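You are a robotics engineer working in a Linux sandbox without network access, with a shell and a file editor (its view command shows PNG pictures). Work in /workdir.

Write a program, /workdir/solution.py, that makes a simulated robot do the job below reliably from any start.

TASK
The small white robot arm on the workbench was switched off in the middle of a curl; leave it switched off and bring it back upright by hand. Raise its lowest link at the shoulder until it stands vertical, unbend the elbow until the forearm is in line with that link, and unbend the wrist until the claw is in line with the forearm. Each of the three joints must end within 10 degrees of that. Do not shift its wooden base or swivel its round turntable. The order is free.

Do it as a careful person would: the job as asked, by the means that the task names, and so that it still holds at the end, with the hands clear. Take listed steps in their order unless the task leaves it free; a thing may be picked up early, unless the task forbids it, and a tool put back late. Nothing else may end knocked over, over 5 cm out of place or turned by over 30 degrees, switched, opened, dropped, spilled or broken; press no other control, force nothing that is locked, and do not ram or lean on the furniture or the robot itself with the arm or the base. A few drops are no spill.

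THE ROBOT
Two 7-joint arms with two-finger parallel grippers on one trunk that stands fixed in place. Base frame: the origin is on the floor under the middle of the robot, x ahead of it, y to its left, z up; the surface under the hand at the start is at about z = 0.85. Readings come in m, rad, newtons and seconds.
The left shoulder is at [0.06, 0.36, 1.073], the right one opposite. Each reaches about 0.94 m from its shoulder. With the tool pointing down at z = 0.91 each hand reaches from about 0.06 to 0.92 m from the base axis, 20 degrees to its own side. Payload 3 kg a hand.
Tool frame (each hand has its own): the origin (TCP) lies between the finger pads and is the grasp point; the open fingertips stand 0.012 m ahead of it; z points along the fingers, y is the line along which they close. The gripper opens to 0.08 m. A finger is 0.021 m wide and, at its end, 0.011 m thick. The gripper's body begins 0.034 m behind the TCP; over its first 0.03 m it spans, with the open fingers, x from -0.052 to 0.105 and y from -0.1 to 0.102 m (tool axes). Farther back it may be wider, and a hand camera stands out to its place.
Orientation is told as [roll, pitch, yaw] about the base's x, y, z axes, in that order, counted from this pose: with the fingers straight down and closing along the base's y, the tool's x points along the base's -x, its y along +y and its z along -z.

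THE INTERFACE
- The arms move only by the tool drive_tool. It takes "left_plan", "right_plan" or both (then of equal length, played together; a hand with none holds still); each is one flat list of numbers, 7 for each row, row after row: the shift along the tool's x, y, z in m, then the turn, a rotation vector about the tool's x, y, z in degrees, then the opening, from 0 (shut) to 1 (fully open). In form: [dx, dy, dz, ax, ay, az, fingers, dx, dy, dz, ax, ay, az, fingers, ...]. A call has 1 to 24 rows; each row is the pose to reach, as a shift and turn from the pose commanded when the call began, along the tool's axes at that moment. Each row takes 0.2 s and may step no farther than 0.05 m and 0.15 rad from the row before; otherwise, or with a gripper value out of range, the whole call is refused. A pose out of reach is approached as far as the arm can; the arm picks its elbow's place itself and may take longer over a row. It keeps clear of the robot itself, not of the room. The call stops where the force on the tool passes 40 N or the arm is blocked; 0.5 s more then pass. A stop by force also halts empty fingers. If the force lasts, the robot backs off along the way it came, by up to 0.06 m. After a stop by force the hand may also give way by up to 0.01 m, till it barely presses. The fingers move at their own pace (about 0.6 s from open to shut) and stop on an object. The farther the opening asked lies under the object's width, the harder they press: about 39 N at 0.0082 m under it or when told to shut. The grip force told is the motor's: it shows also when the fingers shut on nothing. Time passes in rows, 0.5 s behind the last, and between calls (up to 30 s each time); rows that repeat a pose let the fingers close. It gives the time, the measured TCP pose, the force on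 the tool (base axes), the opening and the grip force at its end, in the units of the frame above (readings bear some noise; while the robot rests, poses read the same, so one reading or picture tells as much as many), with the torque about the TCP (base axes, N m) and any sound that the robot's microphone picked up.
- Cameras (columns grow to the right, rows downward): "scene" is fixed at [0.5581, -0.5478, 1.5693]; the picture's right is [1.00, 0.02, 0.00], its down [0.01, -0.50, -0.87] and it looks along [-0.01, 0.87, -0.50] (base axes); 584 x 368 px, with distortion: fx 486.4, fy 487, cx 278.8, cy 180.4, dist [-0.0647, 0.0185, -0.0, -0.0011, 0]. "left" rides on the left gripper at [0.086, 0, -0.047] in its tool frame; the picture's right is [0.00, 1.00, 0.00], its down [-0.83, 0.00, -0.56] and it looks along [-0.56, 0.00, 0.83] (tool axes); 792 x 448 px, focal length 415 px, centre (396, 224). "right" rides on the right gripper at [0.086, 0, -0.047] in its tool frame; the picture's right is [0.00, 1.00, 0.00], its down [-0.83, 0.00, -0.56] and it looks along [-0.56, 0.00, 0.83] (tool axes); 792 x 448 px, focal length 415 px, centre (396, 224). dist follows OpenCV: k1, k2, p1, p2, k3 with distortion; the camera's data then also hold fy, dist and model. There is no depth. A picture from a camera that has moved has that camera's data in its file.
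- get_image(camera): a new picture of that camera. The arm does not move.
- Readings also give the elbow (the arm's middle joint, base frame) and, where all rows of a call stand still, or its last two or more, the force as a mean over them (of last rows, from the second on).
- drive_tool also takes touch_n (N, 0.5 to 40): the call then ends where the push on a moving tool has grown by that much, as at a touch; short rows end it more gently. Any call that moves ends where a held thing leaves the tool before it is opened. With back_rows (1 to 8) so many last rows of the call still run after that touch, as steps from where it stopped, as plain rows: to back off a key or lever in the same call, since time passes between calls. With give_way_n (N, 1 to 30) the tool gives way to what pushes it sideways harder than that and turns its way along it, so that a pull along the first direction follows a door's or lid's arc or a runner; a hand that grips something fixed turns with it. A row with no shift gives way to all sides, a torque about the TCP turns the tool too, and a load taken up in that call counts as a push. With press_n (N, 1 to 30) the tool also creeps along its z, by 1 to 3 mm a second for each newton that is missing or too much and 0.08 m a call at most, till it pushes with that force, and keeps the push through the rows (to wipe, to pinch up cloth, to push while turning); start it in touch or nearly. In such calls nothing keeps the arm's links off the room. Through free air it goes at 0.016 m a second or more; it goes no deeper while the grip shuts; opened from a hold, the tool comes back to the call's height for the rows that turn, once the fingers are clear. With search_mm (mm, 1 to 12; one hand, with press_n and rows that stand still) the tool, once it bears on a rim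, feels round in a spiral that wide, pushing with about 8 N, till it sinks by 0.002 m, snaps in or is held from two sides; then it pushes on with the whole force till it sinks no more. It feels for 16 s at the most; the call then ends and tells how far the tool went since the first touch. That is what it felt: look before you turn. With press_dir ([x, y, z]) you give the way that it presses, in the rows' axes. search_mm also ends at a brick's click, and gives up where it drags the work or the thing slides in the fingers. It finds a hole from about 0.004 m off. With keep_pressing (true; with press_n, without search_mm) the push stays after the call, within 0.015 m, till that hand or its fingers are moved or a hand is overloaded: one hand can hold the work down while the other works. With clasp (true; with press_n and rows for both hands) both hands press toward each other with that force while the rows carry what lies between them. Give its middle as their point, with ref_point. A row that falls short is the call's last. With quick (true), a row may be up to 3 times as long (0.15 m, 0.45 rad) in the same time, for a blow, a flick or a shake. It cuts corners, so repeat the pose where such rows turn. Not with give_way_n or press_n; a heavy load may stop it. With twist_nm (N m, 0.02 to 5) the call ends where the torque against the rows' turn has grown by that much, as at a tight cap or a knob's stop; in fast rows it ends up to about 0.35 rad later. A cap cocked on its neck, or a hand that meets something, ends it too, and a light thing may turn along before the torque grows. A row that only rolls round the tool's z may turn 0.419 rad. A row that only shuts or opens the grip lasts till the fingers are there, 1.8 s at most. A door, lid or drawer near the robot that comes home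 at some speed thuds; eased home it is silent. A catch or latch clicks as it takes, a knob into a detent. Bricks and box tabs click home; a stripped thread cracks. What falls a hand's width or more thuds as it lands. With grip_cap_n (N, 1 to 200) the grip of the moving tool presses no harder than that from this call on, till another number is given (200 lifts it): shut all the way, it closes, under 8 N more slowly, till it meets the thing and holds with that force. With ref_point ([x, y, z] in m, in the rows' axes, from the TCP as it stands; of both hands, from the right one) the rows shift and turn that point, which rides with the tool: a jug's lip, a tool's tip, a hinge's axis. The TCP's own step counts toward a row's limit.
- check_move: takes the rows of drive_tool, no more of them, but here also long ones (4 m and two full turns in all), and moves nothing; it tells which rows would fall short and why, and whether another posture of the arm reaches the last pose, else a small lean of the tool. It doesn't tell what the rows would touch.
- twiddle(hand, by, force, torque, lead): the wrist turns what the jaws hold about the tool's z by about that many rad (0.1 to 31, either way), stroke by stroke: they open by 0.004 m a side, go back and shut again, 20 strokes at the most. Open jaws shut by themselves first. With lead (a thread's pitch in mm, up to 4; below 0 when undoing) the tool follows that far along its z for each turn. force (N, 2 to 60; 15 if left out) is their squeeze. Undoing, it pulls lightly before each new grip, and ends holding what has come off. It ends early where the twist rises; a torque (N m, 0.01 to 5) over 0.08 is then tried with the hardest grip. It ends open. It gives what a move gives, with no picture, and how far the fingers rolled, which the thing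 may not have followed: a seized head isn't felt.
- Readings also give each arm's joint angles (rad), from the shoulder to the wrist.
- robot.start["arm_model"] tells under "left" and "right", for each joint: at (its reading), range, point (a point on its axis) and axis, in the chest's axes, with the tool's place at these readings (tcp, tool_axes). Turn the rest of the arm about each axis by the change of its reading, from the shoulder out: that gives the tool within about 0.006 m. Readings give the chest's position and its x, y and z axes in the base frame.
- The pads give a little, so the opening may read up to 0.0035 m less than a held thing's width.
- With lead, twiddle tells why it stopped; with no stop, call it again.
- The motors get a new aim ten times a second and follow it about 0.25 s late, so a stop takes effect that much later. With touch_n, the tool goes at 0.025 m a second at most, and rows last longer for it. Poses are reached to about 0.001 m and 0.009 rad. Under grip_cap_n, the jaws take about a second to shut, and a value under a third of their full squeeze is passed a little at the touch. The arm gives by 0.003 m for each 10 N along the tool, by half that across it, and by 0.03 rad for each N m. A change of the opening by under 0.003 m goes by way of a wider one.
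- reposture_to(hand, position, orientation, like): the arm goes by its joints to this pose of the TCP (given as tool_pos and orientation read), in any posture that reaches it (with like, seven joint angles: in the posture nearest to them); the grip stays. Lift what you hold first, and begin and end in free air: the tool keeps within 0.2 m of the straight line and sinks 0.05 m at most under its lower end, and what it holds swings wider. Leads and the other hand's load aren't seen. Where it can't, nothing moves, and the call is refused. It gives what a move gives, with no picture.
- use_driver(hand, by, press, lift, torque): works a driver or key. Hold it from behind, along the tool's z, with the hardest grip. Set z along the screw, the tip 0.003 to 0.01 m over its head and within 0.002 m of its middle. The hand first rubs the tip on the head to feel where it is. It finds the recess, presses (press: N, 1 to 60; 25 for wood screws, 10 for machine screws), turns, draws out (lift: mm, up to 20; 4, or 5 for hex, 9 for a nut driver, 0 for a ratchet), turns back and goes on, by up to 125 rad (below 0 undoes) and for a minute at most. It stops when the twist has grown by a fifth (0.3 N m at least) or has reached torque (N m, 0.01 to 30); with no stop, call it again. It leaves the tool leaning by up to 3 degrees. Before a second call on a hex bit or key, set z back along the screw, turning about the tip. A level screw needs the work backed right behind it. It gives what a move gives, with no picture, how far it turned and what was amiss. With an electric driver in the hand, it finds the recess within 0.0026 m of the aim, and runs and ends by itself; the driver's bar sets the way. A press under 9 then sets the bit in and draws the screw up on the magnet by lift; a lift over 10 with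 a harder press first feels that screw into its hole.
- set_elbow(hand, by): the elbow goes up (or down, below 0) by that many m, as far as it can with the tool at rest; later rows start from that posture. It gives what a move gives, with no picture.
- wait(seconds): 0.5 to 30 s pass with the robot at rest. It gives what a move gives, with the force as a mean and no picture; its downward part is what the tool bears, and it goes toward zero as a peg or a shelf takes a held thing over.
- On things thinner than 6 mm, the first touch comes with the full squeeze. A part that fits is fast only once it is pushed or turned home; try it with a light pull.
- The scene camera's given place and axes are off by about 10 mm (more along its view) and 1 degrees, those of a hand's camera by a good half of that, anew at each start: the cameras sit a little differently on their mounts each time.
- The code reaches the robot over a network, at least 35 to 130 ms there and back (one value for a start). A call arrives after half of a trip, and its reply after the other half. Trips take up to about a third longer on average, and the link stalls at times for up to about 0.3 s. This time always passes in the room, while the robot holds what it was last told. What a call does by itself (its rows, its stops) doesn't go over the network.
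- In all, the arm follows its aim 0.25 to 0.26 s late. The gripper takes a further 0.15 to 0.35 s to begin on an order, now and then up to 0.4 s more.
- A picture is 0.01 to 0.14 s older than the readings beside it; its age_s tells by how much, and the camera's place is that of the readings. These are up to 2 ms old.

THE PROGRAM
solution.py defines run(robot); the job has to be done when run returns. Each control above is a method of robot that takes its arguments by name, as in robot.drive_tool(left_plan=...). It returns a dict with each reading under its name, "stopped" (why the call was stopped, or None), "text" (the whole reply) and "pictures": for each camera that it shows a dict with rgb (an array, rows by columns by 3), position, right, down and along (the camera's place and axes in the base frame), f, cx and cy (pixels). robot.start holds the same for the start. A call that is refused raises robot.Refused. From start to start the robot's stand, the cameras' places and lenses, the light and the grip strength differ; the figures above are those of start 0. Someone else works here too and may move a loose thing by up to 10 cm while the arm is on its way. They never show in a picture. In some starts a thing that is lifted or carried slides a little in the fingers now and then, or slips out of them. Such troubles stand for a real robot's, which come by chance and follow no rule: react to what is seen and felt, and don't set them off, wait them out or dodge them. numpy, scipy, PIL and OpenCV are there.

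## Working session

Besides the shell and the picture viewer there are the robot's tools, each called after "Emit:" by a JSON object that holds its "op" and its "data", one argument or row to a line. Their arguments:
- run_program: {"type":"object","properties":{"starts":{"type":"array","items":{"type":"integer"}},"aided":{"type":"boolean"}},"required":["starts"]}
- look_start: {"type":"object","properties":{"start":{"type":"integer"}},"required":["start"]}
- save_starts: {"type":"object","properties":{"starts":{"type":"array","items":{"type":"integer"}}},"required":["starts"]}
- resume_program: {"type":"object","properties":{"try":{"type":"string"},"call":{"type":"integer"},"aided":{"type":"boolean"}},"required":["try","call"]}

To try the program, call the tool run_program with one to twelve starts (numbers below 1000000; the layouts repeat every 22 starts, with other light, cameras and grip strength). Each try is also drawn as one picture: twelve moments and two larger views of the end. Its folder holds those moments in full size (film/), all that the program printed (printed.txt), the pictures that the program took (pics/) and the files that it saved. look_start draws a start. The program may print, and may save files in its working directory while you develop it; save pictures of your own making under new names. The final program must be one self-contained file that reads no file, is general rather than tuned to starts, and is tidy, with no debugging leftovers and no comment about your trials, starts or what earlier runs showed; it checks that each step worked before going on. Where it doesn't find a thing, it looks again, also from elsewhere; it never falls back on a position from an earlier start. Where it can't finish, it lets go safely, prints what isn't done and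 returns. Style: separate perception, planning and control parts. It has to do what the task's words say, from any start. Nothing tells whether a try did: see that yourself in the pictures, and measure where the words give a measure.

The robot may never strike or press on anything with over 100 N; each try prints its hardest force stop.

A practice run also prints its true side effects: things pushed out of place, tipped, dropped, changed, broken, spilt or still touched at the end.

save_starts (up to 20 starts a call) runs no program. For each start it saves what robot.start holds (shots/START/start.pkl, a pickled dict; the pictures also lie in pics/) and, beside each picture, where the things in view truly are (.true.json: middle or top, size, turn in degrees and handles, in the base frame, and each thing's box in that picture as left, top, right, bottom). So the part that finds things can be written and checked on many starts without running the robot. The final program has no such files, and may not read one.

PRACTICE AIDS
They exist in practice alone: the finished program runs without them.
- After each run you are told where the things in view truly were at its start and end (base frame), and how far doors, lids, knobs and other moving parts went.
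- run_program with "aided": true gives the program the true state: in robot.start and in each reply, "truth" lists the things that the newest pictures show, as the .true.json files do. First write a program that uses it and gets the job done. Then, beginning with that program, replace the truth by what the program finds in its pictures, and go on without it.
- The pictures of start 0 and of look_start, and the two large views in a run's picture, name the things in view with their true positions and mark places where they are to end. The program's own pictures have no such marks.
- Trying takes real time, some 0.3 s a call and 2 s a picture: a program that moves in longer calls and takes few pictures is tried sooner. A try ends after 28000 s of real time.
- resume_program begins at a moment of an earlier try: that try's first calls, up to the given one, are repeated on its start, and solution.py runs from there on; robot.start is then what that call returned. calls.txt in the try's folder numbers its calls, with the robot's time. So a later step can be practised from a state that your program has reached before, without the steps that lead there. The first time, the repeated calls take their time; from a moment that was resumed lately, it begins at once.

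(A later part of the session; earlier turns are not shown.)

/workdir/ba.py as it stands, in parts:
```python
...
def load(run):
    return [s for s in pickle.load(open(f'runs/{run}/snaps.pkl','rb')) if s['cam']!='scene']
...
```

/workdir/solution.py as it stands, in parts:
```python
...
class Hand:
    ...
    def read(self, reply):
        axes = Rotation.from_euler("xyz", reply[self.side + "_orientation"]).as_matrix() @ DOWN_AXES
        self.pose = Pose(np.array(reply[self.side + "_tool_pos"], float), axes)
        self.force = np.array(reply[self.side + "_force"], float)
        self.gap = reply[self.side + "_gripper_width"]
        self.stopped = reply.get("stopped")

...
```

```bash
cd /workdir && cat src/*.py > solution.py && cat > ease.py <<'EOF'
import pickle,sys,glob,numpy as np
for f in [g for p in sys.argv[1:] for g in sorted(glob.glob(f'runs/{p}*/log.pkl'))]:
    L=[e for e in pickle.load(open(f,'rb')) if e['ph']=='lead_round']
    for j in range(3):
        E=[e for e in L if e['j']==j];F=np.array([e['rep'][e['side']+'_force'] for e in E])
        print(f.split('/')[1][9:],j,' '.join(('~' if e['n']==3 else '')+'%.0f'%x[2] for e,x in zip(E,F)),'| Fh %.1f'%np.hypot(F[:,0],F[:,1]).max())
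EOF
python ease.py 018
```

```text
11876 0 3 3 2 4 2 1 7 6 | Fh 3.4
11876 1 -0 ~2 1 0 ~-0 0 2 2 2 1 -1 ~-1 ~2 2 2 2 4 | Fh 3.0
11876 2 1 3 1 -2 ~-2 ~-1 ~3 3 4 5 5 4 5 4 | Fh 2.6
17390 0 3 ~1 1 2 5 ~3 4 ~4 ~4 3 1 ~2 ~4 0 | Fh 4.7
17390 1 1 2 -0 3 3 4 4 3 4 3 5 6 5 | Fh 3.0
17390 2 1 -2 ~-1 ~-1 ~2 5 4 4 4 ~3 2 3 1 -1 ~3 4 | Fh 3.9
19562 0 3 3 4 ~4 1 3 5 3 5 | Fh 6.2
19562 1 4 4 2 6 6 4 4 3 4 5 4 3 4 | Fh 2.2
19562 2 3 2 2 3 3 1 3 3 3 3 1 | Fh 2.0
22843 0 3 3 3 1 2 5 1 4 | Fh 3.4
22843 1 -0 -1 ~2 2 2 4 2 3 3 5 5 2 3 4 | Fh 3.0
22843 2 1 2 3 3 3 5 4 3 4 4 4 | Fh 2.1
26172 0 3 3 3 4 4 4 4 2 | Fh 3.4
26172 1 0 3 2 -1 ~0 2 2 3 3 5 4 2 3 2 | Fh 2.2
26172 2 0 -4 ~-3 ~-0 ~0 3 2 2 1 3 3 3 6 7 | Fh 2.6
7308 0 4 4 4 5 3 4 3 5 | Fh 3.2
7308 1 2 4 3 2 5 5 4 6 4 3 5 5 3 | Fh 2.7
7308 2 0 1 4 5 5 1 4 5 3 3 2 | Fh 3.1
```

```bash
cd /workdir && cat src/*.py > solution.py && cp solution.py final_v3.py && grep -nE "pickle|open\(|truth|imwrite|debug|TODO|start [0-9]" solution.py; awk 'length>120' solution.py | wc -l; grep -n "^#\|^    #" solution.py | grep -v -- "-----" | cut -c1-150; python - <<'EOF'
import ast,re
s=open('solution.py').read();t=ast.parse(s)
names=[n.name for n in ast.walk(t) if isinstance(n,(ast.FunctionDef,ast.ClassDef))]+[x.id for n in t.body if isinstance(n,ast.Assign) for y in n.targets for x in ast.walk(y) if isinstance(x,ast.Name)]
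print('unused:',[n for n in names if len(re.findall(r'\b'+n+r'\b',s))<2])
EOF
```

```text
0
37:# The little arm's shape.  Each body has x along the joint axes (away from the
38:# control panel), y the way the arm curls and z along the link.
49:# The control panel in the base's axes, in mm; buttons as (x, y, radius, top).
54:# Each link's faces toward the panel, in mm, as (x, (z, half width), (z, half width)).
84:# Convex parts as (body, shade, corners in mm).
191:# Perception
194:# How far a hand camera may sit off its given place (m) and axes (rad), and its focal length.
198:# How far a figure's foot (m), yaw, swivel and bends (rad) may be off before each kind of fit.
470:# Planning
474:# The bend that is left alone, by the number of tries that the joint has had.
478:# The tool in a link's axes: pointing along the joint axis, its camera toward the link's end.
480:# Joint angles at which either arm points ahead with room to roll its hand.
484:# Places for a hand with its fingers down, as (ahead, outward, up).
489:# In the tool's axes: the camera, and the corners of the gripper's body that hang lowest.
496:# The hand stops this far short of its grip to look, and feels its way from the first stop on.
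631:# Control
640:# On an arc the hand bears down lightly, since a base that is relieved of its weight slides.
642:# Any other force is stray: the hand yields to it (m/N), pauses for it, or lets go.
647:# The hand rises above its aim as it sets off, so it aims this much lower.
unused: ['run']
```

Emit:
{"op": "run_program", "data": {
  "starts": [31007,32114,33259,34361,35478,36590,37623,38746,39851,40968,42075,43182]
}}

```text
start 31007: the program ran to its end; ended at 155 s after 87 calls; force stops 0; side effects: none; picture: runs/019_start31007/film.png
truly, at the start (base frame, m): upper arm link middle [0.67, 0.029, 1.0], turned to 35.0 degrees (shut -90.0, open 90.0); forearm link middle [0.67, 0.111, 1.039], turned to 60.0 degrees (shut -75.0, open 105.0); wrist link middle [0.671, 0.178, 1.013], turned to 50.0 degrees (shut -90.0, open 90.0); turn dial middle [0.573, -0.075, 0.893], turned to 0.0 degrees (shut -70.0, open 70.0); claw finger middle [0.659, 0.196, 0.987], slid to 0.0 (shut 0.0, open 0.017); long nylon spacer middle [0.864, 0.187, 1.197], turned -90.0 degrees; grip key middle [0.579, -0.037, 0.884], slid to -0.0 (shut 0.0, open 0.002); arm turntable middle [0.67, -0.01, 0.923], turned to 0.0 degrees (shut -135.0, open 135.0); home key middle [0.579, -0.01, 0.884], slid to -0.0 (shut 0.0, open 0.002); curl key middle [0.579, 0.017, 0.884], slid to -0.0 (shut 0.0, open 0.002)
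truly, at the end (base frame, m): upper arm link middle [0.67, -0.009, 1.012], turned to 0.5 degrees (shut -90.0, open 90.0); forearm link middle [0.67, -0.008, 1.117], turned to -0.0 degrees (shut -75.0, open 105.0); wrist link middle [0.671, -0.008, 1.196], turned to -0.1 degrees (shut -90.0, open 90.0); claw finger middle [0.659, -0.008, 1.227], slid to 0.0 (shut 0.0, open 0.017); turn dial middle [0.573, -0.075, 0.893], turned to -0.0 degrees (shut -70.0, open 70.0); arm power switch middle [0.578, 0.063, 0.89], slid to 0.0 (shut 0.0, open 0.014); home key middle [0.579, -0.01, 0.884], slid to -0.0 (shut 0.0, open 0.002); curl key middle [0.579, 0.017, 0.884], slid to -0.0 (shut 0.0, open 0.002); grip key middle [0.579, -0.037, 0.884], slid to -0.0 (shut 0.0, open 0.002)
truly, parts that move: upper arm link turns from -90 (shut) to 90 (open) degrees: 35 at the start, 0.2 to 35 on the way, 0.5 at the end; forearm link turns from -75 (shut) to 105 (open) degrees: 60 at the start, 0 to 60.8 on the way, -0 at the end; wrist link turns from -90 (shut) to 90 (open) degrees: 50 at the start, -0.2 to 51.4 on the way, -0.1 at the end; turn dial turns from -70 (shut) to 70 (open) degrees: 0 at the start, 0 to 0 on the way, -0 at the end; claw finger slides from 0 (shut) to 17 (open) mm: 0 at the start, 0 to 0 on the way, 0 at the end; grip key slides from 0 (shut) to 2 (open) mm: -0 at the start, -0 to -0 on the way, -0 at the end; arm turntable turns from -135 (shut) to 135 (open) degrees: 0 at the start, -0.1 to 0.2 on the way, 0.2 at the end; home key slides from 0 (shut) to 2 (open) mm: -0 at the start, -0 to -0 on the way, -0 at the end
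Done: the shoulder is +0.5 degrees from straight.
Done: the elbow is +0.0 degrees from straight.
Done: the wrist is -0.0 degrees from straight.
The base is 0.5 mm from where it was found, and the turntable has turned by -0.2 degrees.

start 32114: the program ran to its end; ended at 158 s after 86 calls; force stops 0; side effects: none; picture: runs/019_start32114/film.png
truly, at the start (base frame, m): upper arm link middle [0.67, -0.072, 1.0], turned to 35.0 degrees (shut -90.0, open 90.0); forearm link middle [0.67, 0.011, 1.039], turned to 60.0 degrees (shut -75.0, open 105.0); wrist link middle [0.671, 0.078, 1.013], turned to 50.0 degrees (shut -90.0, open 90.0); long nylon spacer middle [0.864, 0.087, 1.197], turned -90.0 degrees; claw finger middle [0.659, 0.096, 0.987], slid to 0.0 (shut 0.0, open 0.017); hex bolt middle [0.888, 0.075, 1.186], turned 88.0 degrees; large parts bin middle [0.907, 0.075, 1.211], turned -90.0 degrees; hex bolt middle [0.912, 0.076, 1.187], turned -95.0 degrees; small parts bin middle [0.924, 0.205, 1.183], turned -90.0 degrees; hex bolt middle [0.934, 0.074, 1.187], turned 93.0 degrees
truly, at the end (base frame, m): upper arm link middle [0.67, -0.109, 1.012], turned to 1.0 degrees (shut -90.0, open 90.0); forearm link middle [0.67, -0.107, 1.117], turned to -0.2 degrees (shut -75.0, open 105.0); wrist link middle [0.671, -0.106, 1.196], turned to 0.1 degrees (shut -90.0, open 90.0); claw finger middle [0.659, -0.106, 1.227], slid to 0.0 (shut 0.0, open 0.017); arm power switch middle [0.578, -0.037, 0.89], slid to 0.0 (shut 0.0, open 0.014)
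truly, parts that move: upper arm link turns from -90 (shut) to 90 (open) degrees: 35 at the start, 0.2 to 35 on the way, 1 at the end; forearm link turns from -75 (shut) to 105 (open) degrees: 60 at the start, -0.2 to 60.4 on the way, -0.2 at the end; wrist link turns from -90 (shut) to 90 (open) degrees: 50 at the start, 0.1 to 51.7 on the way, 0.1 at the end; claw finger slides from 0 (shut) to 17 (open) mm: 0 at the start, 0 to 0 on the way, 0 at the end; arm power switch slides from 0 (shut) to 14 (open) mm: 0 at the start, 0 to 0 on the way, 0 at the end; curl key slides from 0 (shut) to 2 (open) mm: -0 at the start, -0 to -0 on the way, -0 at the end; home key slides from 0 (shut) to 2 (open) mm: -0 at the start, -0 to -0 on the way, -0 at the end; turn dial turns from -70 (shut) to 70 (open) degrees: 0 at the start, 0 to 0 on the way, 0 at the end
Done: the shoulder is +1.3 degrees from straight.
Done: the elbow is -0.3 degrees from straight.
Done: the wrist is +0.7 degrees from straight.
The base is 0.8 mm from where it was found, and the turntable has turned by -0.4 degrees.

start 33259: the program ran to its end; ended at 163 s after 90 calls; force stops 0; side effects: none; picture: runs/019_start33259/film.png
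truly, at the start (base frame, m): upper arm link middle [0.67, -0.021, 1.0], turned to 35.0 degrees (shut -90.0, open 90.0); forearm link middle [0.67, 0.061, 1.039], turned to 60.0 degrees (shut -75.0, open 105.0); wrist link middle [0.671, 0.128, 1.013], turned to 50.0 degrees (shut -90.0, open 90.0); long nylon spacer middle [0.864, 0.137, 1.197], turned -90.0 degrees; claw finger middle [0.659, 0.146, 0.987], slid to 0.0 (shut 0.0, open 0.017); hex bolt middle [0.888, 0.125, 1.186], turned 88.0 degrees; short linear bearing middle [0.873, 0.478, 1.168], turned -91.0 degrees; small parts bin middle [0.924, 0.256, 1.183], turned -90.0 degrees; large parts bin middle [0.907, 0.125, 1.211], turned -90.0 degrees
truly, at the end (base frame, m): upper arm link middle [0.671, -0.061, 1.012], turned to -0.6 degrees (shut -90.0, open 90.0); forearm link middle [0.671, -0.061, 1.117], turned to 0.4 degrees (shut -75.0, open 105.0); wrist link middle [0.672, -0.062, 1.196], turned to -0.1 degrees (shut -90.0, open 90.0); claw finger middle [0.66, -0.062, 1.227], slid to 0.0 (shut 0.0, open 0.017); arm power switch middle [0.579, 0.013, 0.89], slid to 0.0 (shut 0.0, open 0.014); curl key middle [0.58, -0.033, 0.884], slid to -0.0 (shut 0.0, open 0.002)
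truly, parts that move: upper arm link turns from -90 (shut) to 90 (open) degrees: 35 at the start, -1 to 35 on the way, -0.6 at the end; forearm link turns from -75 (shut) to 105 (open) degrees: 60 at the start, 0.3 to 60.4 on the way, 0.4 at the end; wrist link turns from -90 (shut) to 90 (open) degrees: 50 at the start, -0.1 to 51.2 on the way, -0.1 at the end; claw finger slides from 0 (shut) to 17 (open) mm: 0 at the start, 0 to 0 on the way, 0 at the end; arm power switch slides from 0 (shut) to 14 (open) mm: 0 at the start, 0 to 0 on the way, 0 at the end; curl key slides from 0 (shut) to 2 (open) mm: -0 at the start, -0 to -0 on the way, -0 at the end; home key slides from 0 (shut) to 2 (open) mm: -0 at the start, -0 to -0 on the way, -0 at the end; grip key slides from 0 (shut) to 2 (open) mm: -0 at the start, -0 to -0 on the way, -0 at the end
Done: the shoulder is -0.4 degrees from straight.
Done: the elbow is +0.1 degrees from straight.
Done: the wrist is +0.3 degrees from straight.
The base is 1.6 mm from where it was found, and the turntable has turned by -0.5 degrees.

start 34361: the program ran to its end; ended at 168 s after 91 calls; force stops 0; side effects: none; picture: runs/019_start34361/film.png
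truly, at the start (base frame, m): upper arm link middle [0.67, -0.021, 1.0], turned to 35.0 degrees (shut -90.0, open 90.0); forearm link middle [0.67, 0.061, 1.039], turned to 60.0 degrees (shut -75.0, open 105.0); wrist link middle [0.671, 0.128, 1.013], turned to 50.0 degrees (shut -90.0, open 90.0); long nylon spacer middle [0.864, 0.137, 1.197], turned -90.0 degrees; hex bolt middle [0.888, 0.125, 1.186], turned 88.0 degrees; claw finger middle [0.659, 0.146, 0.987], slid to 0.0 (shut 0.0, open 0.017); small parts bin middle [0.924, 0.256, 1.183], turned -90.0 degrees; large parts bin middle [0.907, 0.125, 1.211], turned -90.0 degrees; hex bolt middle [0.912, 0.126, 1.187], turned -95.0 degrees; hex bolt middle [0.934, 0.125, 1.187], turned 93.0 degrees; hex bolt middle [0.955, 0.125, 1.187], turned -90.0 degrees; hex nut middle [0.904, 0.389, 1.064], turned 12.0 degrees; large parts bin middle [0.907, 0.493, 1.168], turned -90.0 degrees; hex nut middle [0.92, 0.39, 1.073], turned 63.0 degrees; hex nut middle [0.923, 0.377, 1.065], turned -5.0 degrees; small parts bin middle [0.927, 0.383, 1.087], turned -90.0 degrees
truly, at the end (base frame, m): upper arm link middle [0.67, -0.058, 1.012], turned to 1.3 degrees (shut -90.0, open 90.0); forearm link middle [0.67, -0.056, 1.117], turned to 0.1 degrees (shut -75.0, open 105.0); wrist link middle [0.671, -0.054, 1.196], turned to -0.3 degrees (shut -90.0, open 90.0); claw finger middle [0.659, -0.053, 1.227], slid to 0.0 (shut 0.0, open 0.017); arm power switch middle [0.578, 0.013, 0.89], slid to 0.0 (shut 0.0, open 0.014); curl key middle [0.579, -0.033, 0.884], slid to -0.0 (shut 0.0, open 0.002); home key middle [0.579, -0.06, 0.884], slid to -0.0 (shut 0.0, open 0.002)
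truly, parts that move: upper arm link turns from -90 (shut) to 90 (open) degrees: 35 at the start, 0.6 to 35 on the way, 1.3 at the end; forearm link turns from -75 (shut) to 105 (open) degrees: 60 at the start, 0.1 to 60.4 on the way, 0.1 at the end; wrist link turns from -90 (shut) to 90 (open) degrees: 50 at the start, -0.3 to 51.4 on the way, -0.3 at the end; claw finger slides from 0 (shut) to 17 (open) mm: 0 at the start, 0 to 0 on the way, 0 at the end; arm power switch slides from 0 (shut) to 14 (open) mm: 0 at the start, 0 to 0 on the way, 0 at the end; curl key slides from 0 (shut) to 2 (open) mm: -0 at the start, -0 to -0 on the way, -0 at the end; home key slides from 0 (shut) to 2 (open) mm: -0 at the start, -0 to -0 on the way, -0 at the end; grip key slides from 0 (shut) to 2 (open) mm: -0 at the start, -0 to -0 on the way, -0 at the end
Done: the shoulder is +1.4 degrees from straight.
Done: the elbow is +0.1 degrees from straight.
Done: the wrist is -0.3 degrees from straight.
The base is 0.1 mm from where it was found, and the turntable has turned by -0.8 degrees.

start 35478: the program ran to its end; ended at 161 s after 86 calls; force stops 0; side effects: none; picture: runs/019_start35478/film.png
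truly, at the start (base frame, m): upper arm link middle [0.67, -0.021, 1.0], turned to 35.0 degrees (shut -90.0, open 90.0); forearm link middle [0.67, 0.061, 1.039], turned to 60.0 degrees (shut -75.0, open 105.0); wrist link middle [0.671, 0.128, 1.013], turned to 50.0 degrees (shut -90.0, open 90.0); claw finger middle [0.659, 0.146, 0.987], slid to 0.0 (shut 0.0, open 0.017); large parts bin middle [0.907, 0.125, 1.211], turned -90.0 degrees; arm turntable middle [0.67, -0.06, 0.923], turned to 0.0 degrees (shut -135.0, open 135.0); small parts bin middle [0.924, 0.256, 1.183], turned -90.0 degrees; turn dial middle [0.573, -0.125, 0.893], turned to 0.0 degrees (shut -70.0, open 70.0); grip key middle [0.579, -0.087, 0.884], slid to -0.0 (shut 0.0, open 0.002); home key middle [0.579, -0.06, 0.884], slid to -0.0 (shut 0.0, open 0.002); thin bearing middle [0.875, 0.49, 1.155], turned -57.0 degrees; curl key middle [0.579, -0.033, 0.884], slid to -0.0 (shut 0.0, open 0.002); white robot arm middle [0.643, -0.06, 0.881], turned -90.0 degrees
truly, at the end (base frame, m): upper arm link middle [0.67, -0.059, 1.012], turned to 0.5 degrees (shut -90.0, open 90.0); forearm link middle [0.67, -0.058, 1.117], turned to 0.2 degrees (shut -75.0, open 105.0); wrist link middle [0.671, -0.057, 1.196], turned to -0.0 degrees (shut -90.0, open 90.0); claw finger middle [0.659, -0.057, 1.227], slid to 0.0 (shut 0.0, open 0.017); arm power switch middle [0.578, 0.013, 0.89], slid to 0.0 (shut 0.0, open 0.014); curl key middle [0.579, -0.033, 0.884], slid to -0.0 (shut 0.0, open 0.002); home key middle [0.579, -0.06, 0.884], slid to -0.0 (shut 0.0, open 0.002)
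truly, parts that move: upper arm link turns from -90 (shut) to 90 (open) degrees: 35 at the start, -0.1 to 35 on the way, 0.5 at the end; forearm link turns from -75 (shut) to 105 (open) degrees: 60 at the start, 0.2 to 60.4 on the way, 0.2 at the end; wrist link turns from -90 (shut) to 90 (open) degrees: 50 at the start, -0 to 51.6 on the way, -0 at the end; claw finger slides from 0 (shut) to 17 (open) mm: 0 at the start, 0 to 0 on the way, 0 at the end; arm turntable turns from -135 (shut) to 135 (open) degrees: 0 at the start, -0.1 to 0.2 on the way, 0.1 at the end; turn dial turns from -70 (shut) to 70 (open) degrees: 0 at the start, 0 to 0 on the way, -0 at the end; grip key slides from 0 (shut) to 2 (open) mm: -0 at the start, -0 to -0 on the way, -0 at the end; home key slides from 0 (shut) to 2 (open) mm: -0 at the start, -0 to -0 on the way, -0 at the end
Done: the shoulder is +0.7 degrees from straight.
Done: the elbow is +0.1 degrees from straight.
Done: the wrist is +0.3 degrees from straight.
The base is 0.5 mm from where it was found, and the turntable has turned by -0.3 degrees.

start 36590: the program ran to its end; ended at 161 s after 87 calls; force stops 0; side effects: none; picture: runs/019_start36590/film.png
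truly, at the start (base frame, m): upper arm link middle [0.67, -0.072, 1.0], turned to 35.0 degrees (shut -90.0, open 90.0); forearm link middle [0.67, 0.011, 1.039], turned to 60.0 degrees (shut -75.0, open 105.0); wrist link middle [0.671, 0.078, 1.013], turned to 50.0 degrees (shut -90.0, open 90.0); long nylon spacer middle [0.864, 0.087, 1.197], turned -90.0 degrees; claw finger middle [0.659, 0.096, 0.987], slid to 0.0 (shut 0.0, open 0.017); small parts bin middle [0.924, 0.205, 1.183], turned -90.0 degrees; hex bolt middle [0.888, 0.075, 1.186], turned 88.0 degrees; large parts bin middle [0.907, 0.075, 1.211], turned -90.0 degrees; hex bolt middle [0.912, 0.076, 1.187], turned -95.0 degrees; large parts bin middle [0.907, 0.443, 1.168], turned -90.0 degrees; hex nut middle [0.904, 0.339, 1.064], turned 12.0 degrees; ball bearing middle [0.915, 0.465, 1.179], turned -13.0 degrees; hex bolt middle [0.934, 0.074, 1.187], turned 93.0 degrees; hex nut middle [0.92, 0.34, 1.073], turned 63.0 degrees; long linear bearing middle [0.947, 0.422, 1.181], turned -89.0 degrees; hex nut middle [0.923, 0.327, 1.065], turned -5.0 degrees
truly, at the end (base frame, m): upper arm link middle [0.67, -0.109, 1.012], turned to 0.9 degrees (shut -90.0, open 90.0); forearm link middle [0.67, -0.106, 1.117], turned to 1.0 degrees (shut -75.0, open 105.0); wrist link middle [0.671, -0.103, 1.196], turned to 0.4 degrees (shut -90.0, open 90.0); claw finger middle [0.659, -0.102, 1.227], slid to 0.0 (shut 0.0, open 0.017); arm power switch middle [0.578, -0.037, 0.89], slid to 0.0 (shut 0.0, open 0.014)
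truly, parts that move: upper arm link turns from -90 (shut) to 90 (open) degrees: 35 at the start, 0.2 to 35 on the way, 0.9 at the end; forearm link turns from -75 (shut) to 105 (open) degrees: 60 at the start, 0.9 to 60.4 on the way, 1 at the end; wrist link turns from -90 (shut) to 90 (open) degrees: 50 at the start, 0.4 to 51.5 on the way, 0.4 at the end; claw finger slides from 0 (shut) to 17 (open) mm: 0 at the start, 0 to 0 on the way, 0 at the end; arm power switch slides from 0 (shut) to 14 (open) mm: 0 at the start, 0 to 0 on the way, 0 at the end; curl key slides from 0 (shut) to 2 (open) mm: -0 at the start, -0 to -0 on the way, -0 at the end; home key slides from 0 (shut) to 2 (open) mm: -0 at the start, -0 to -0 on the way, -0 at the end; turn dial turns from -70 (shut) to 70 (open) degrees: 0 at the start, 0 to 0 on the way, 0 at the end
Done: the shoulder is +1.0 degrees from straight.
Done: the elbow is +1.1 degrees from straight.
Done: the wrist is +0.7 degrees from straight.
The base is 0.1 mm from where it was found, and the turntable has turned by -1.1 degrees.

start 37623: the program ran to its end; ended at 163 s after 86 calls; force stops 0; side effects: none; picture: runs/019_start37623/film.png
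truly, at the start (base frame, m): upper arm link middle [0.67, 0.028, 1.0], turned to 35.0 degrees (shut -90.0, open 90.0); forearm link middle [0.67, 0.111, 1.039], turned to 60.0 degrees (shut -75.0, open 105.0); wrist link middle [0.671, 0.178, 1.013], turned to 50.0 degrees (shut -90.0, open 90.0); claw finger middle [0.659, 0.196, 0.987], slid to 0.0 (shut 0.0, open 0.017); large parts bin middle [0.907, 0.175, 1.211], turned -90.0 degrees; thin bearing middle [0.875, 0.539, 1.155], turned -57.0 degrees; hex nut middle [0.904, 0.439, 1.064], turned 12.0 degrees; hex nut middle [0.92, 0.44, 1.073], turned 63.0 degrees; hex nut middle [0.923, 0.427, 1.065], turned -5.0 degrees; large parts bin middle [0.907, 0.543, 1.168], turned -90.0 degrees; small parts bin middle [0.927, 0.433, 1.087], turned -90.0 degrees; hex nut middle [0.937, 0.426, 1.074], turned 46.0 degrees; hex nut middle [0.927, 0.448, 1.065], turned -22.0 degrees; hex nut middle [0.949, 0.432, 1.082], turned 80.0 degrees; hex nut middle [0.946, 0.437, 1.066], turned -56.0 degrees; hex nut middle [0.965, 0.424, 1.067], turned -73.0 degrees
truly, at the end (base frame, m): upper arm link middle [0.67, -0.01, 1.012], turned to 0.2 degrees (shut -90.0, open 90.0); forearm link middle [0.67, -0.009, 1.117], turned to 0.9 degrees (shut -75.0, open 105.0); wrist link middle [0.67, -0.008, 1.196], turned to -0.5 degrees (shut -90.0, open 90.0); claw finger middle [0.659, -0.007, 1.227], slid to 0.0 (shut 0.0, open 0.017); turn dial middle [0.573, -0.075, 0.893], turned to -0.0 degrees (shut -70.0, open 70.0); arm power switch middle [0.578, 0.063, 0.89], slid to 0.0 (shut 0.0, open 0.014); home key middle [0.579, -0.01, 0.884], slid to -0.0 (shut 0.0, open 0.002); curl key middle [0.579, 0.017, 0.884], slid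 to -0.0 (shut 0.0, open 0.002); grip key middle [0.579, -0.037, 0.884], slid to -0.0 (shut 0.0, open 0.002)
truly, parts that move: upper arm link turns from -90 (shut) to 90 (open) degrees: 35 at the start, -0.1 to 35 on the way, 0.2 at the end; forearm link turns from -75 (shut) to 105 (open) degrees: 60 at the start, 0.8 to 60.4 on the way, 0.9 at the end; wrist link turns from -90 (shut) to 90 (open) degrees: 50 at the start, -0.5 to 51.4 on the way, -0.5 at the end; claw finger slides from 0 (shut) to 17 (open) mm: 0 at the start, 0 to 0 on the way, 0 at the end; turn dial turns from -70 (shut) to 70 (open) degrees: 0 at the start, 0 to 0 on the way, -0 at the end; arm power switch slides from 0 (shut) to 14 (open) mm: 0 at the start, 0 to 0 on the way, 0 at the end; home key slides from 0 (shut) to 2 (open) mm: -0 at the start, -0 to -0 on the way, -0 at the end; curl key slides from 0 (shut) to 2 (open) mm: -0 at the start, -0 to -0 on the way, -0 at the end
Done: the shoulder is +0.3 degrees from straight.
Done: the elbow is +0.8 degrees from straight.
Done: the wrist is -0.3 degrees from straight.
The base is 0.2 mm from where it was found, and the turntable has turned by -0.4 degrees.

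start 38746: the program ran to its end; ended at 160 s after 90 calls; force stops 0; side effects: none; picture: runs/019_start38746/film.png
truly, at the start (base frame, m): upper arm link middle [0.67, -0.071, 1.0], turned to 35.0 degrees (shut -90.0, open 90.0); forearm link middle [0.67, 0.011, 1.039], turned to 60.0 degrees (shut -75.0, open 105.0); wrist link middle [0.671, 0.078, 1.013], turned to 50.0 degrees (shut -90.0, open 90.0); claw finger middle [0.659, 0.096, 0.987], slid to 0.0 (shut 0.0, open 0.017); long nylon spacer middle [0.864, 0.087, 1.197], turned -90.0 degrees; turn dial middle [0.573, -0.175, 0.893], turned to 0.0 degrees (shut -70.0, open 70.0); hex bolt middle [0.888, 0.075, 1.186], turned 88.0 degrees; arm turntable middle [0.67, -0.11, 0.923], turned to 0.0 degrees (shut -135.0, open 135.0); grip key middle [0.579, -0.137, 0.884], slid to -0.0 (shut 0.0, open 0.002); large parts bin middle [0.907, 0.075, 1.211], turned -90.0 degrees; small parts bin middle [0.924, 0.206, 1.183], turned -90.0 degrees; hex bolt middle [0.912, 0.076, 1.187], turned -95.0 degrees
truly, at the end (base frame, m): upper arm link middle [0.67, -0.11, 1.012], turned to -0.2 degrees (shut -90.0, open 90.0); forearm link middle [0.67, -0.11, 1.117], turned to 0.6 degrees (shut -75.0, open 105.0); wrist link middle [0.671, -0.11, 1.196], turned to -0.0 degrees (shut -90.0, open 90.0); claw finger middle [0.659, -0.109, 1.227], slid to 0.0 (shut 0.0, open 0.017); arm power switch middle [0.578, -0.037, 0.89], slid to 0.0 (shut 0.0, open 0.014)
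truly, parts that move: upper arm link turns from -90 (shut) to 90 (open) degrees: 35 at the start, -0.5 to 35 on the way, -0.2 at the end; forearm link turns from -75 (shut) to 105 (open) degrees: 60 at the start, 0.6 to 60.5 on the way, 0.6 at the end; wrist link turns from -90 (shut) to 90 (open) degrees: 50 at the start, -0 to 51.6 on the way, -0 at the end; claw finger slides from 0 (shut) to 17 (open) mm: 0 at the start, 0 to 0 on the way, 0 at the end; turn dial turns from -70 (shut) to 70 (open) degrees: 0 at the start, 0 to 0 on the way, 0 at the end; arm turntable turns from -135 (shut) to 135 (open) degrees: 0 at the start, -0.5 to 0.1 on the way, -0.4 at the end; grip key slides from 0 (shut) to 2 (open) mm: -0 at the start, -0 to -0 on the way, -0 at the end; arm power switch slides from 0 (shut) to 14 (open) mm: 0 at the start, 0 to 0 on the way, 0 at the end
Done: the shoulder is +0.1 degrees from straight.
Done: the elbow is +0.4 degrees from straight.
Done: the wrist is +0.7 degrees from straight.
The base is 0.5 mm from where it was found, and the turntable has turned by -0.4 degrees.

start 39851: the program ran to its end; ended at 159 s after 87 calls; force stops 0; side effects: none; picture: runs/019_start39851/film.png
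truly, at the start (base frame, m): upper arm link middle [0.67, 0.029, 1.0], turned to 35.0 degrees (shut -90.0, open 90.0); forearm link middle [0.67, 0.111, 1.039], turned to 60.0 degrees (shut -75.0, open 105.0); wrist link middle [0.671, 0.178, 1.013], turned to 50.0 degrees (shut -90.0, open 90.0); claw finger middle [0.659, 0.196, 0.987], slid to 0.0 (shut 0.0, open 0.017); long nylon spacer middle [0.864, 0.187, 1.197], turned -90.0 degrees; hex bolt middle [0.888, 0.175, 1.186], turned 88.0 degrees; large parts bin middle [0.907, 0.175, 1.211], turned -90.0 degrees; hex bolt middle [0.912, 0.176, 1.187], turned -95.0 degrees; small parts bin middle [0.924, 0.306, 1.183], turned -90.0 degrees; hex bolt middle [0.934, 0.175, 1.187], turned 93.0 degrees
truly, at the end (base frame, m): upper arm link middle [0.67, -0.01, 1.012], turned to -0.4 degrees (shut -90.0, open 90.0); forearm link middle [0.67, -0.011, 1.117], turned to 0.0 degrees (shut -75.0, open 105.0); wrist link middle [0.671, -0.012, 1.196], turned to -0.1 degrees (shut -90.0, open 90.0); claw finger middle [0.659, -0.012, 1.227], slid to 0.0 (shut 0.0, open 0.017); turn dial middle [0.573, -0.075, 0.893], turned to 0.0 degrees (shut -70.0, open 70.0); arm power switch middle [0.578, 0.063, 0.89], slid to 0.0 (shut 0.0, open 0.014); home key middle [0.579, -0.01, 0.884], slid to -0.0 (shut 0.0, open 0.002); curl key middle [0.579, 0.017, 0.884], slid to -0.0 (shut 0.0, open 0.002); grip key middle [0.579, -0.037, 0.884], slid to -0.0 (shut 0.0, open 0.002)
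truly, parts that move: upper arm link turns from -90 (shut) to 90 (open) degrees: 35 at the start, -0.6 to 35 on the way, -0.4 at the end; forearm link turns from -75 (shut) to 105 (open) degrees: 60 at the start, 0 to 60.9 on the way, 0 at the end; wrist link turns from -90 (shut) to 90 (open) degrees: 50 at the start, -0.1 to 51.2 on the way, -0.1 at the end; claw finger slides from 0 (shut) to 17 (open) mm: 0 at the start, 0 to 0 on the way, 0 at the end; turn dial turns from -70 (shut) to 70 (open) degrees: 0 at the start, 0 to 0 on the way, 0 at the end; arm power switch slides from 0 (shut) to 14 (open) mm: 0 at the start, 0 to 0 on the way, 0 at the end; home key slides from 0 (shut) to 2 (open) mm: -0 at the start, -0 to -0 on the way, -0 at the end; curl key slides from 0 (shut) to 2 (open) mm: -0 at the start, -0 to -0 on the way, -0 at the end
Done: the shoulder is -0.4 degrees from straight.
Done: the elbow is +0.1 degrees from straight.
Done: the wrist is +0.0 degrees from straight.
The base is 0.2 mm from where it was found, and the turntable has turned by +0.1 degrees.

start 40968: the program ran to its end; ended at 152 s after 86 calls; force stops 0; side effects: none; picture: runs/019_start40968/film.png
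truly, at the start (base frame, m): upper arm link middle [0.67, -0.071, 1.0], turned to 35.0 degrees (shut -90.0, open 90.0); forearm link middle [0.67, 0.011, 1.039], turned to 60.0 degrees (shut -75.0, open 105.0); wrist link middle [0.671, 0.078, 1.013], turned to 50.0 degrees (shut -90.0, open 90.0); long nylon spacer middle [0.864, 0.087, 1.197], turned -90.0 degrees; claw finger middle [0.659, 0.096, 0.987], slid to 0.0 (shut 0.0, open 0.017)
truly, at the end (base frame, m): upper arm link middle [0.67, -0.109, 1.012], turned to 0.5 degrees (shut -90.0, open 90.0); forearm link middle [0.67, -0.108, 1.117], turned to -0.1 degrees (shut -75.0, open 105.0); wrist link middle [0.671, -0.108, 1.196], turned to -0.5 degrees (shut -90.0, open 90.0); claw finger middle [0.659, -0.108, 1.227], slid to 0.0 (shut 0.0, open 0.017); arm power switch middle [0.578, -0.037, 0.89], slid to 0.0 (shut 0.0, open 0.014)
truly, parts that move: upper arm link turns from -90 (shut) to 90 (open) degrees: 35 at the start, -0.3 to 35 on the way, 0.5 at the end; forearm link turns from -75 (shut) to 105 (open) degrees: 60 at the start, -0.2 to 60.4 on the way, -0.1 at the end; wrist link turns from -90 (shut) to 90 (open) degrees: 50 at the start, -0.5 to 51.3 on the way, -0.5 at the end; claw finger slides from 0 (shut) to 17 (open) mm: 0 at the start, 0 to 0 on the way, 0 at the end; arm power switch slides from 0 (shut) to 14 (open) mm: 0 at the start, 0 to 0 on the way, 0 at the end; curl key slides from 0 (shut) to 2 (open) mm: -0 at the start, -0 to -0 on the way, -0 at the end; home key slides from 0 (shut) to 2 (open) mm: -0 at the start, -0 to -0 on the way, -0 at the end; grip key slides from 0 (shut) to 2 (open) mm: -0 at the start, -0 to -0 on the way, -0 at the end
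Done: the shoulder is +0.8 degrees from straight.
Done: the elbow is -0.4 degrees from straight.
Done: the wrist is +0.2 degrees from straight.
The base is 0.4 mm from where it was found, and the turntable has turned by +0.2 degrees.

start 42075: the program ran to its end; ended at 163 s after 87 calls; force stops 0; side effects: none; picture: runs/019_start42075/film.png
truly, at the start (base frame, m): upper arm link middle [0.67, -0.021, 1.0], turned to 35.0 degrees (shut -90.0, open 90.0); forearm link middle [0.67, 0.061, 1.039], turned to 60.0 degrees (shut -75.0, open 105.0); wrist link middle [0.671, 0.128, 1.013], turned to 50.0 degrees (shut -90.0, open 90.0); claw finger middle [0.659, 0.146, 0.987], slid to 0.0 (shut 0.0, open 0.017); long nylon spacer middle [0.864, 0.137, 1.197], turned -90.0 degrees; turn dial middle [0.573, -0.125, 0.893], turned to 0.0 degrees (shut -70.0, open 70.0); grip key middle [0.579, -0.087, 0.884], slid to -0.0 (shut 0.0, open 0.002); arm turntable middle [0.67, -0.06, 0.923], turned to 0.0 degrees (shut -135.0, open 135.0); home key middle [0.579, -0.06, 0.884], slid to -0.0 (shut 0.0, open 0.002); hex bolt middle [0.888, 0.125, 1.186], turned 88.0 degrees; curl key middle [0.579, -0.033, 0.884], slid to -0.0 (shut 0.0, open 0.002)
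truly, at the end (base frame, m): upper arm link middle [0.67, -0.06, 1.012], turned to 0.0 degrees (shut -90.0, open 90.0); forearm link middle [0.67, -0.06, 1.117], turned to 0.3 degrees (shut -75.0, open 105.0); wrist link middle [0.671, -0.059, 1.196], turned to -0.0 degrees (shut -90.0, open 90.0); claw finger middle [0.659, -0.059, 1.227], slid to 0.0 (shut 0.0, open 0.017); arm power switch middle [0.578, 0.013, 0.89], slid to 0.0 (shut 0.0, open 0.014); curl key middle [0.579, -0.033, 0.884], slid to -0.0 (shut 0.0, open 0.002); home key middle [0.579, -0.06, 0.884], slid to -0.0 (shut 0.0, open 0.002)
truly, parts that move: upper arm link turns from -90 (shut) to 90 (open) degrees: 35 at the start, -0.4 to 35 on the way, 0 at the end; forearm link turns from -75 (shut) to 105 (open) degrees: 60 at the start, 0.3 to 60.4 on the way, 0.3 at the end; wrist link turns from -90 (shut) to 90 (open) degrees: 50 at the start, -0 to 51.2 on the way, -0 at the end; claw finger slides from 0 (shut) to 17 (open) mm: 0 at the start, 0 to 0 on the way, 0 at the end; turn dial turns from -70 (shut) to 70 (open) degrees: 0 at the start, 0 to 0 on the way, 0 at the end; grip key slides from 0 (shut) to 2 (open) mm: -0 at the start, -0 to -0 on the way, -0 at the end; arm turntable turns from -135 (shut) to 135 (open) degrees: 0 at the start, -0.1 to 0.2 on the way, -0 at the end; home key slides from 0 (shut) to 2 (open) mm: -0 at the start, -0 to -0 on the way, -0 at the end
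Done: the shoulder is +0.3 degrees from straight.
Done: the elbow is +0.2 degrees from straight.
Done: the wrist is +0.2 degrees from straight.
The base is 0.8 mm from where it was found, and the turntable has turned by +0.0 degrees.

start 43182: the program ran to its end; ended at 167 s after 89 calls; force stops 0; side effects: none; picture: runs/019_start43182/film.png
truly, at the start (base frame, m): upper arm link middle [0.67, -0.022, 1.0], turned to 35.0 degrees (shut -90.0, open 90.0); forearm link middle [0.67, 0.061, 1.039], turned to 60.0 degrees (shut -75.0, open 105.0); wrist link middle [0.671, 0.128, 1.013], turned to 50.0 degrees (shut -90.0, open 90.0); long nylon spacer middle [0.864, 0.137, 1.197], turned -90.0 degrees; claw finger middle [0.659, 0.146, 0.987], slid to 0.0 (shut 0.0, open 0.017); hex bolt middle [0.888, 0.125, 1.186], turned 88.0 degrees; small parts bin middle [0.924, 0.255, 1.183], turned -90.0 degrees; large parts bin middle [0.907, 0.125, 1.211], turned -90.0 degrees; hex bolt middle [0.912, 0.126, 1.187], turned -95.0 degrees
truly, at the end (base frame, m): upper arm link middle [0.67, -0.06, 1.012], turned to -0.2 degrees (shut -90.0, open 90.0); forearm link middle [0.67, -0.059, 1.117], turned to 1.4 degrees (shut -75.0, open 105.0); wrist link middle [0.671, -0.058, 1.196], turned to 0.1 degrees (shut -90.0, open 90.0); claw finger middle [0.659, -0.057, 1.227], slid to 0.0 (shut 0.0, open 0.017); arm power switch middle [0.578, 0.013, 0.89], slid to 0.0 (shut 0.0, open 0.014); curl key middle [0.579, -0.033, 0.884], slid to -0.0 (shut 0.0, open 0.002); home key middle [0.579, -0.06, 0.884], slid to -0.0 (shut 0.0, open 0.002)
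truly, parts that move: upper arm link turns from -90 (shut) to 90 (open) degrees: 35 at the start, -0.2 to 35 on the way, -0.2 at the end; forearm link turns from -75 (shut) to 105 (open) degrees: 60 at the start, 1.3 to 60.5 on the way, 1.4 at the end; wrist link turns from -90 (shut) to 90 (open) degrees: 50 at the start, 0.1 to 51.5 on the way, 0.1 at the end; claw finger slides from 0 (shut) to 17 (open) mm: 0 at the start, 0 to 0 on the way, 0 at the end; arm power switch slides from 0 (shut) to 14 (open) mm: 0 at the start, 0 to 0 on the way, 0 at the end; curl key slides from 0 (shut) to 2 (open) mm: -0 at the start, -0 to -0 on the way, -0 at the end; home key slides from 0 (shut) to 2 (open) mm: -0 at the start, -0 to -0 on the way, -0 at the end; grip key slides from 0 (shut) to 2 (open) mm: -0 at the start, -0 to -0 on the way, -0 at the end
Done: the shoulder is -0.1 degrees from straight.
Done: the elbow is +1.4 degrees from straight.
Done: the wrist is +0.4 degrees from straight.
The base is 0.3 mm from where it was found, and the turntable has turned by -0.5 degrees.
```

View /workdir/runs/019_start39851/film.png

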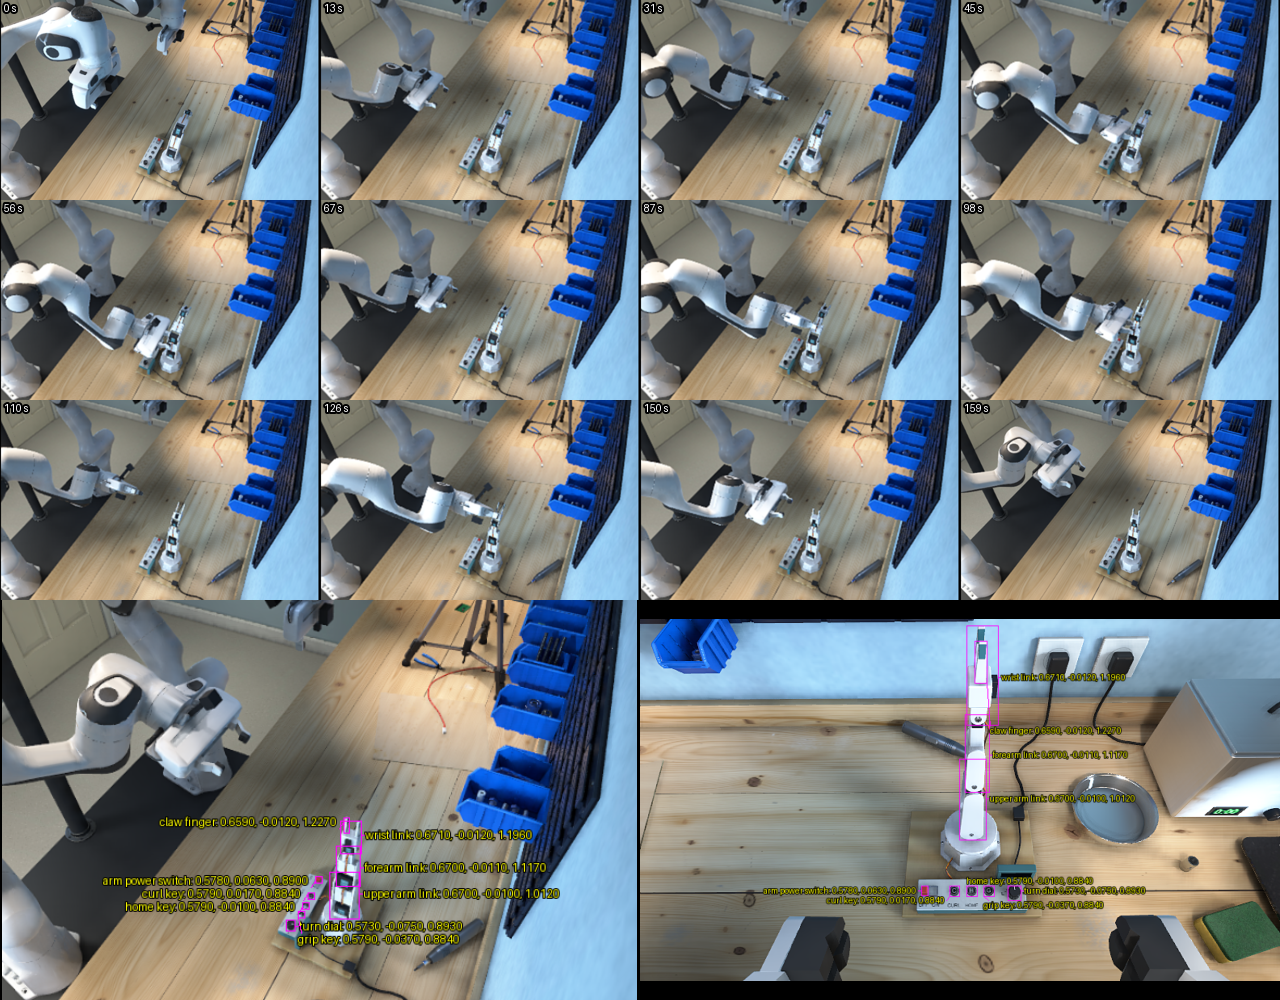

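```bash
cd /workdir && cmp solution.py runs/019_start43182/solution.py && cmp solution.py final_v3.py && echo "solution.py is the tested file"
```

```text
solution.py is the tested file
```

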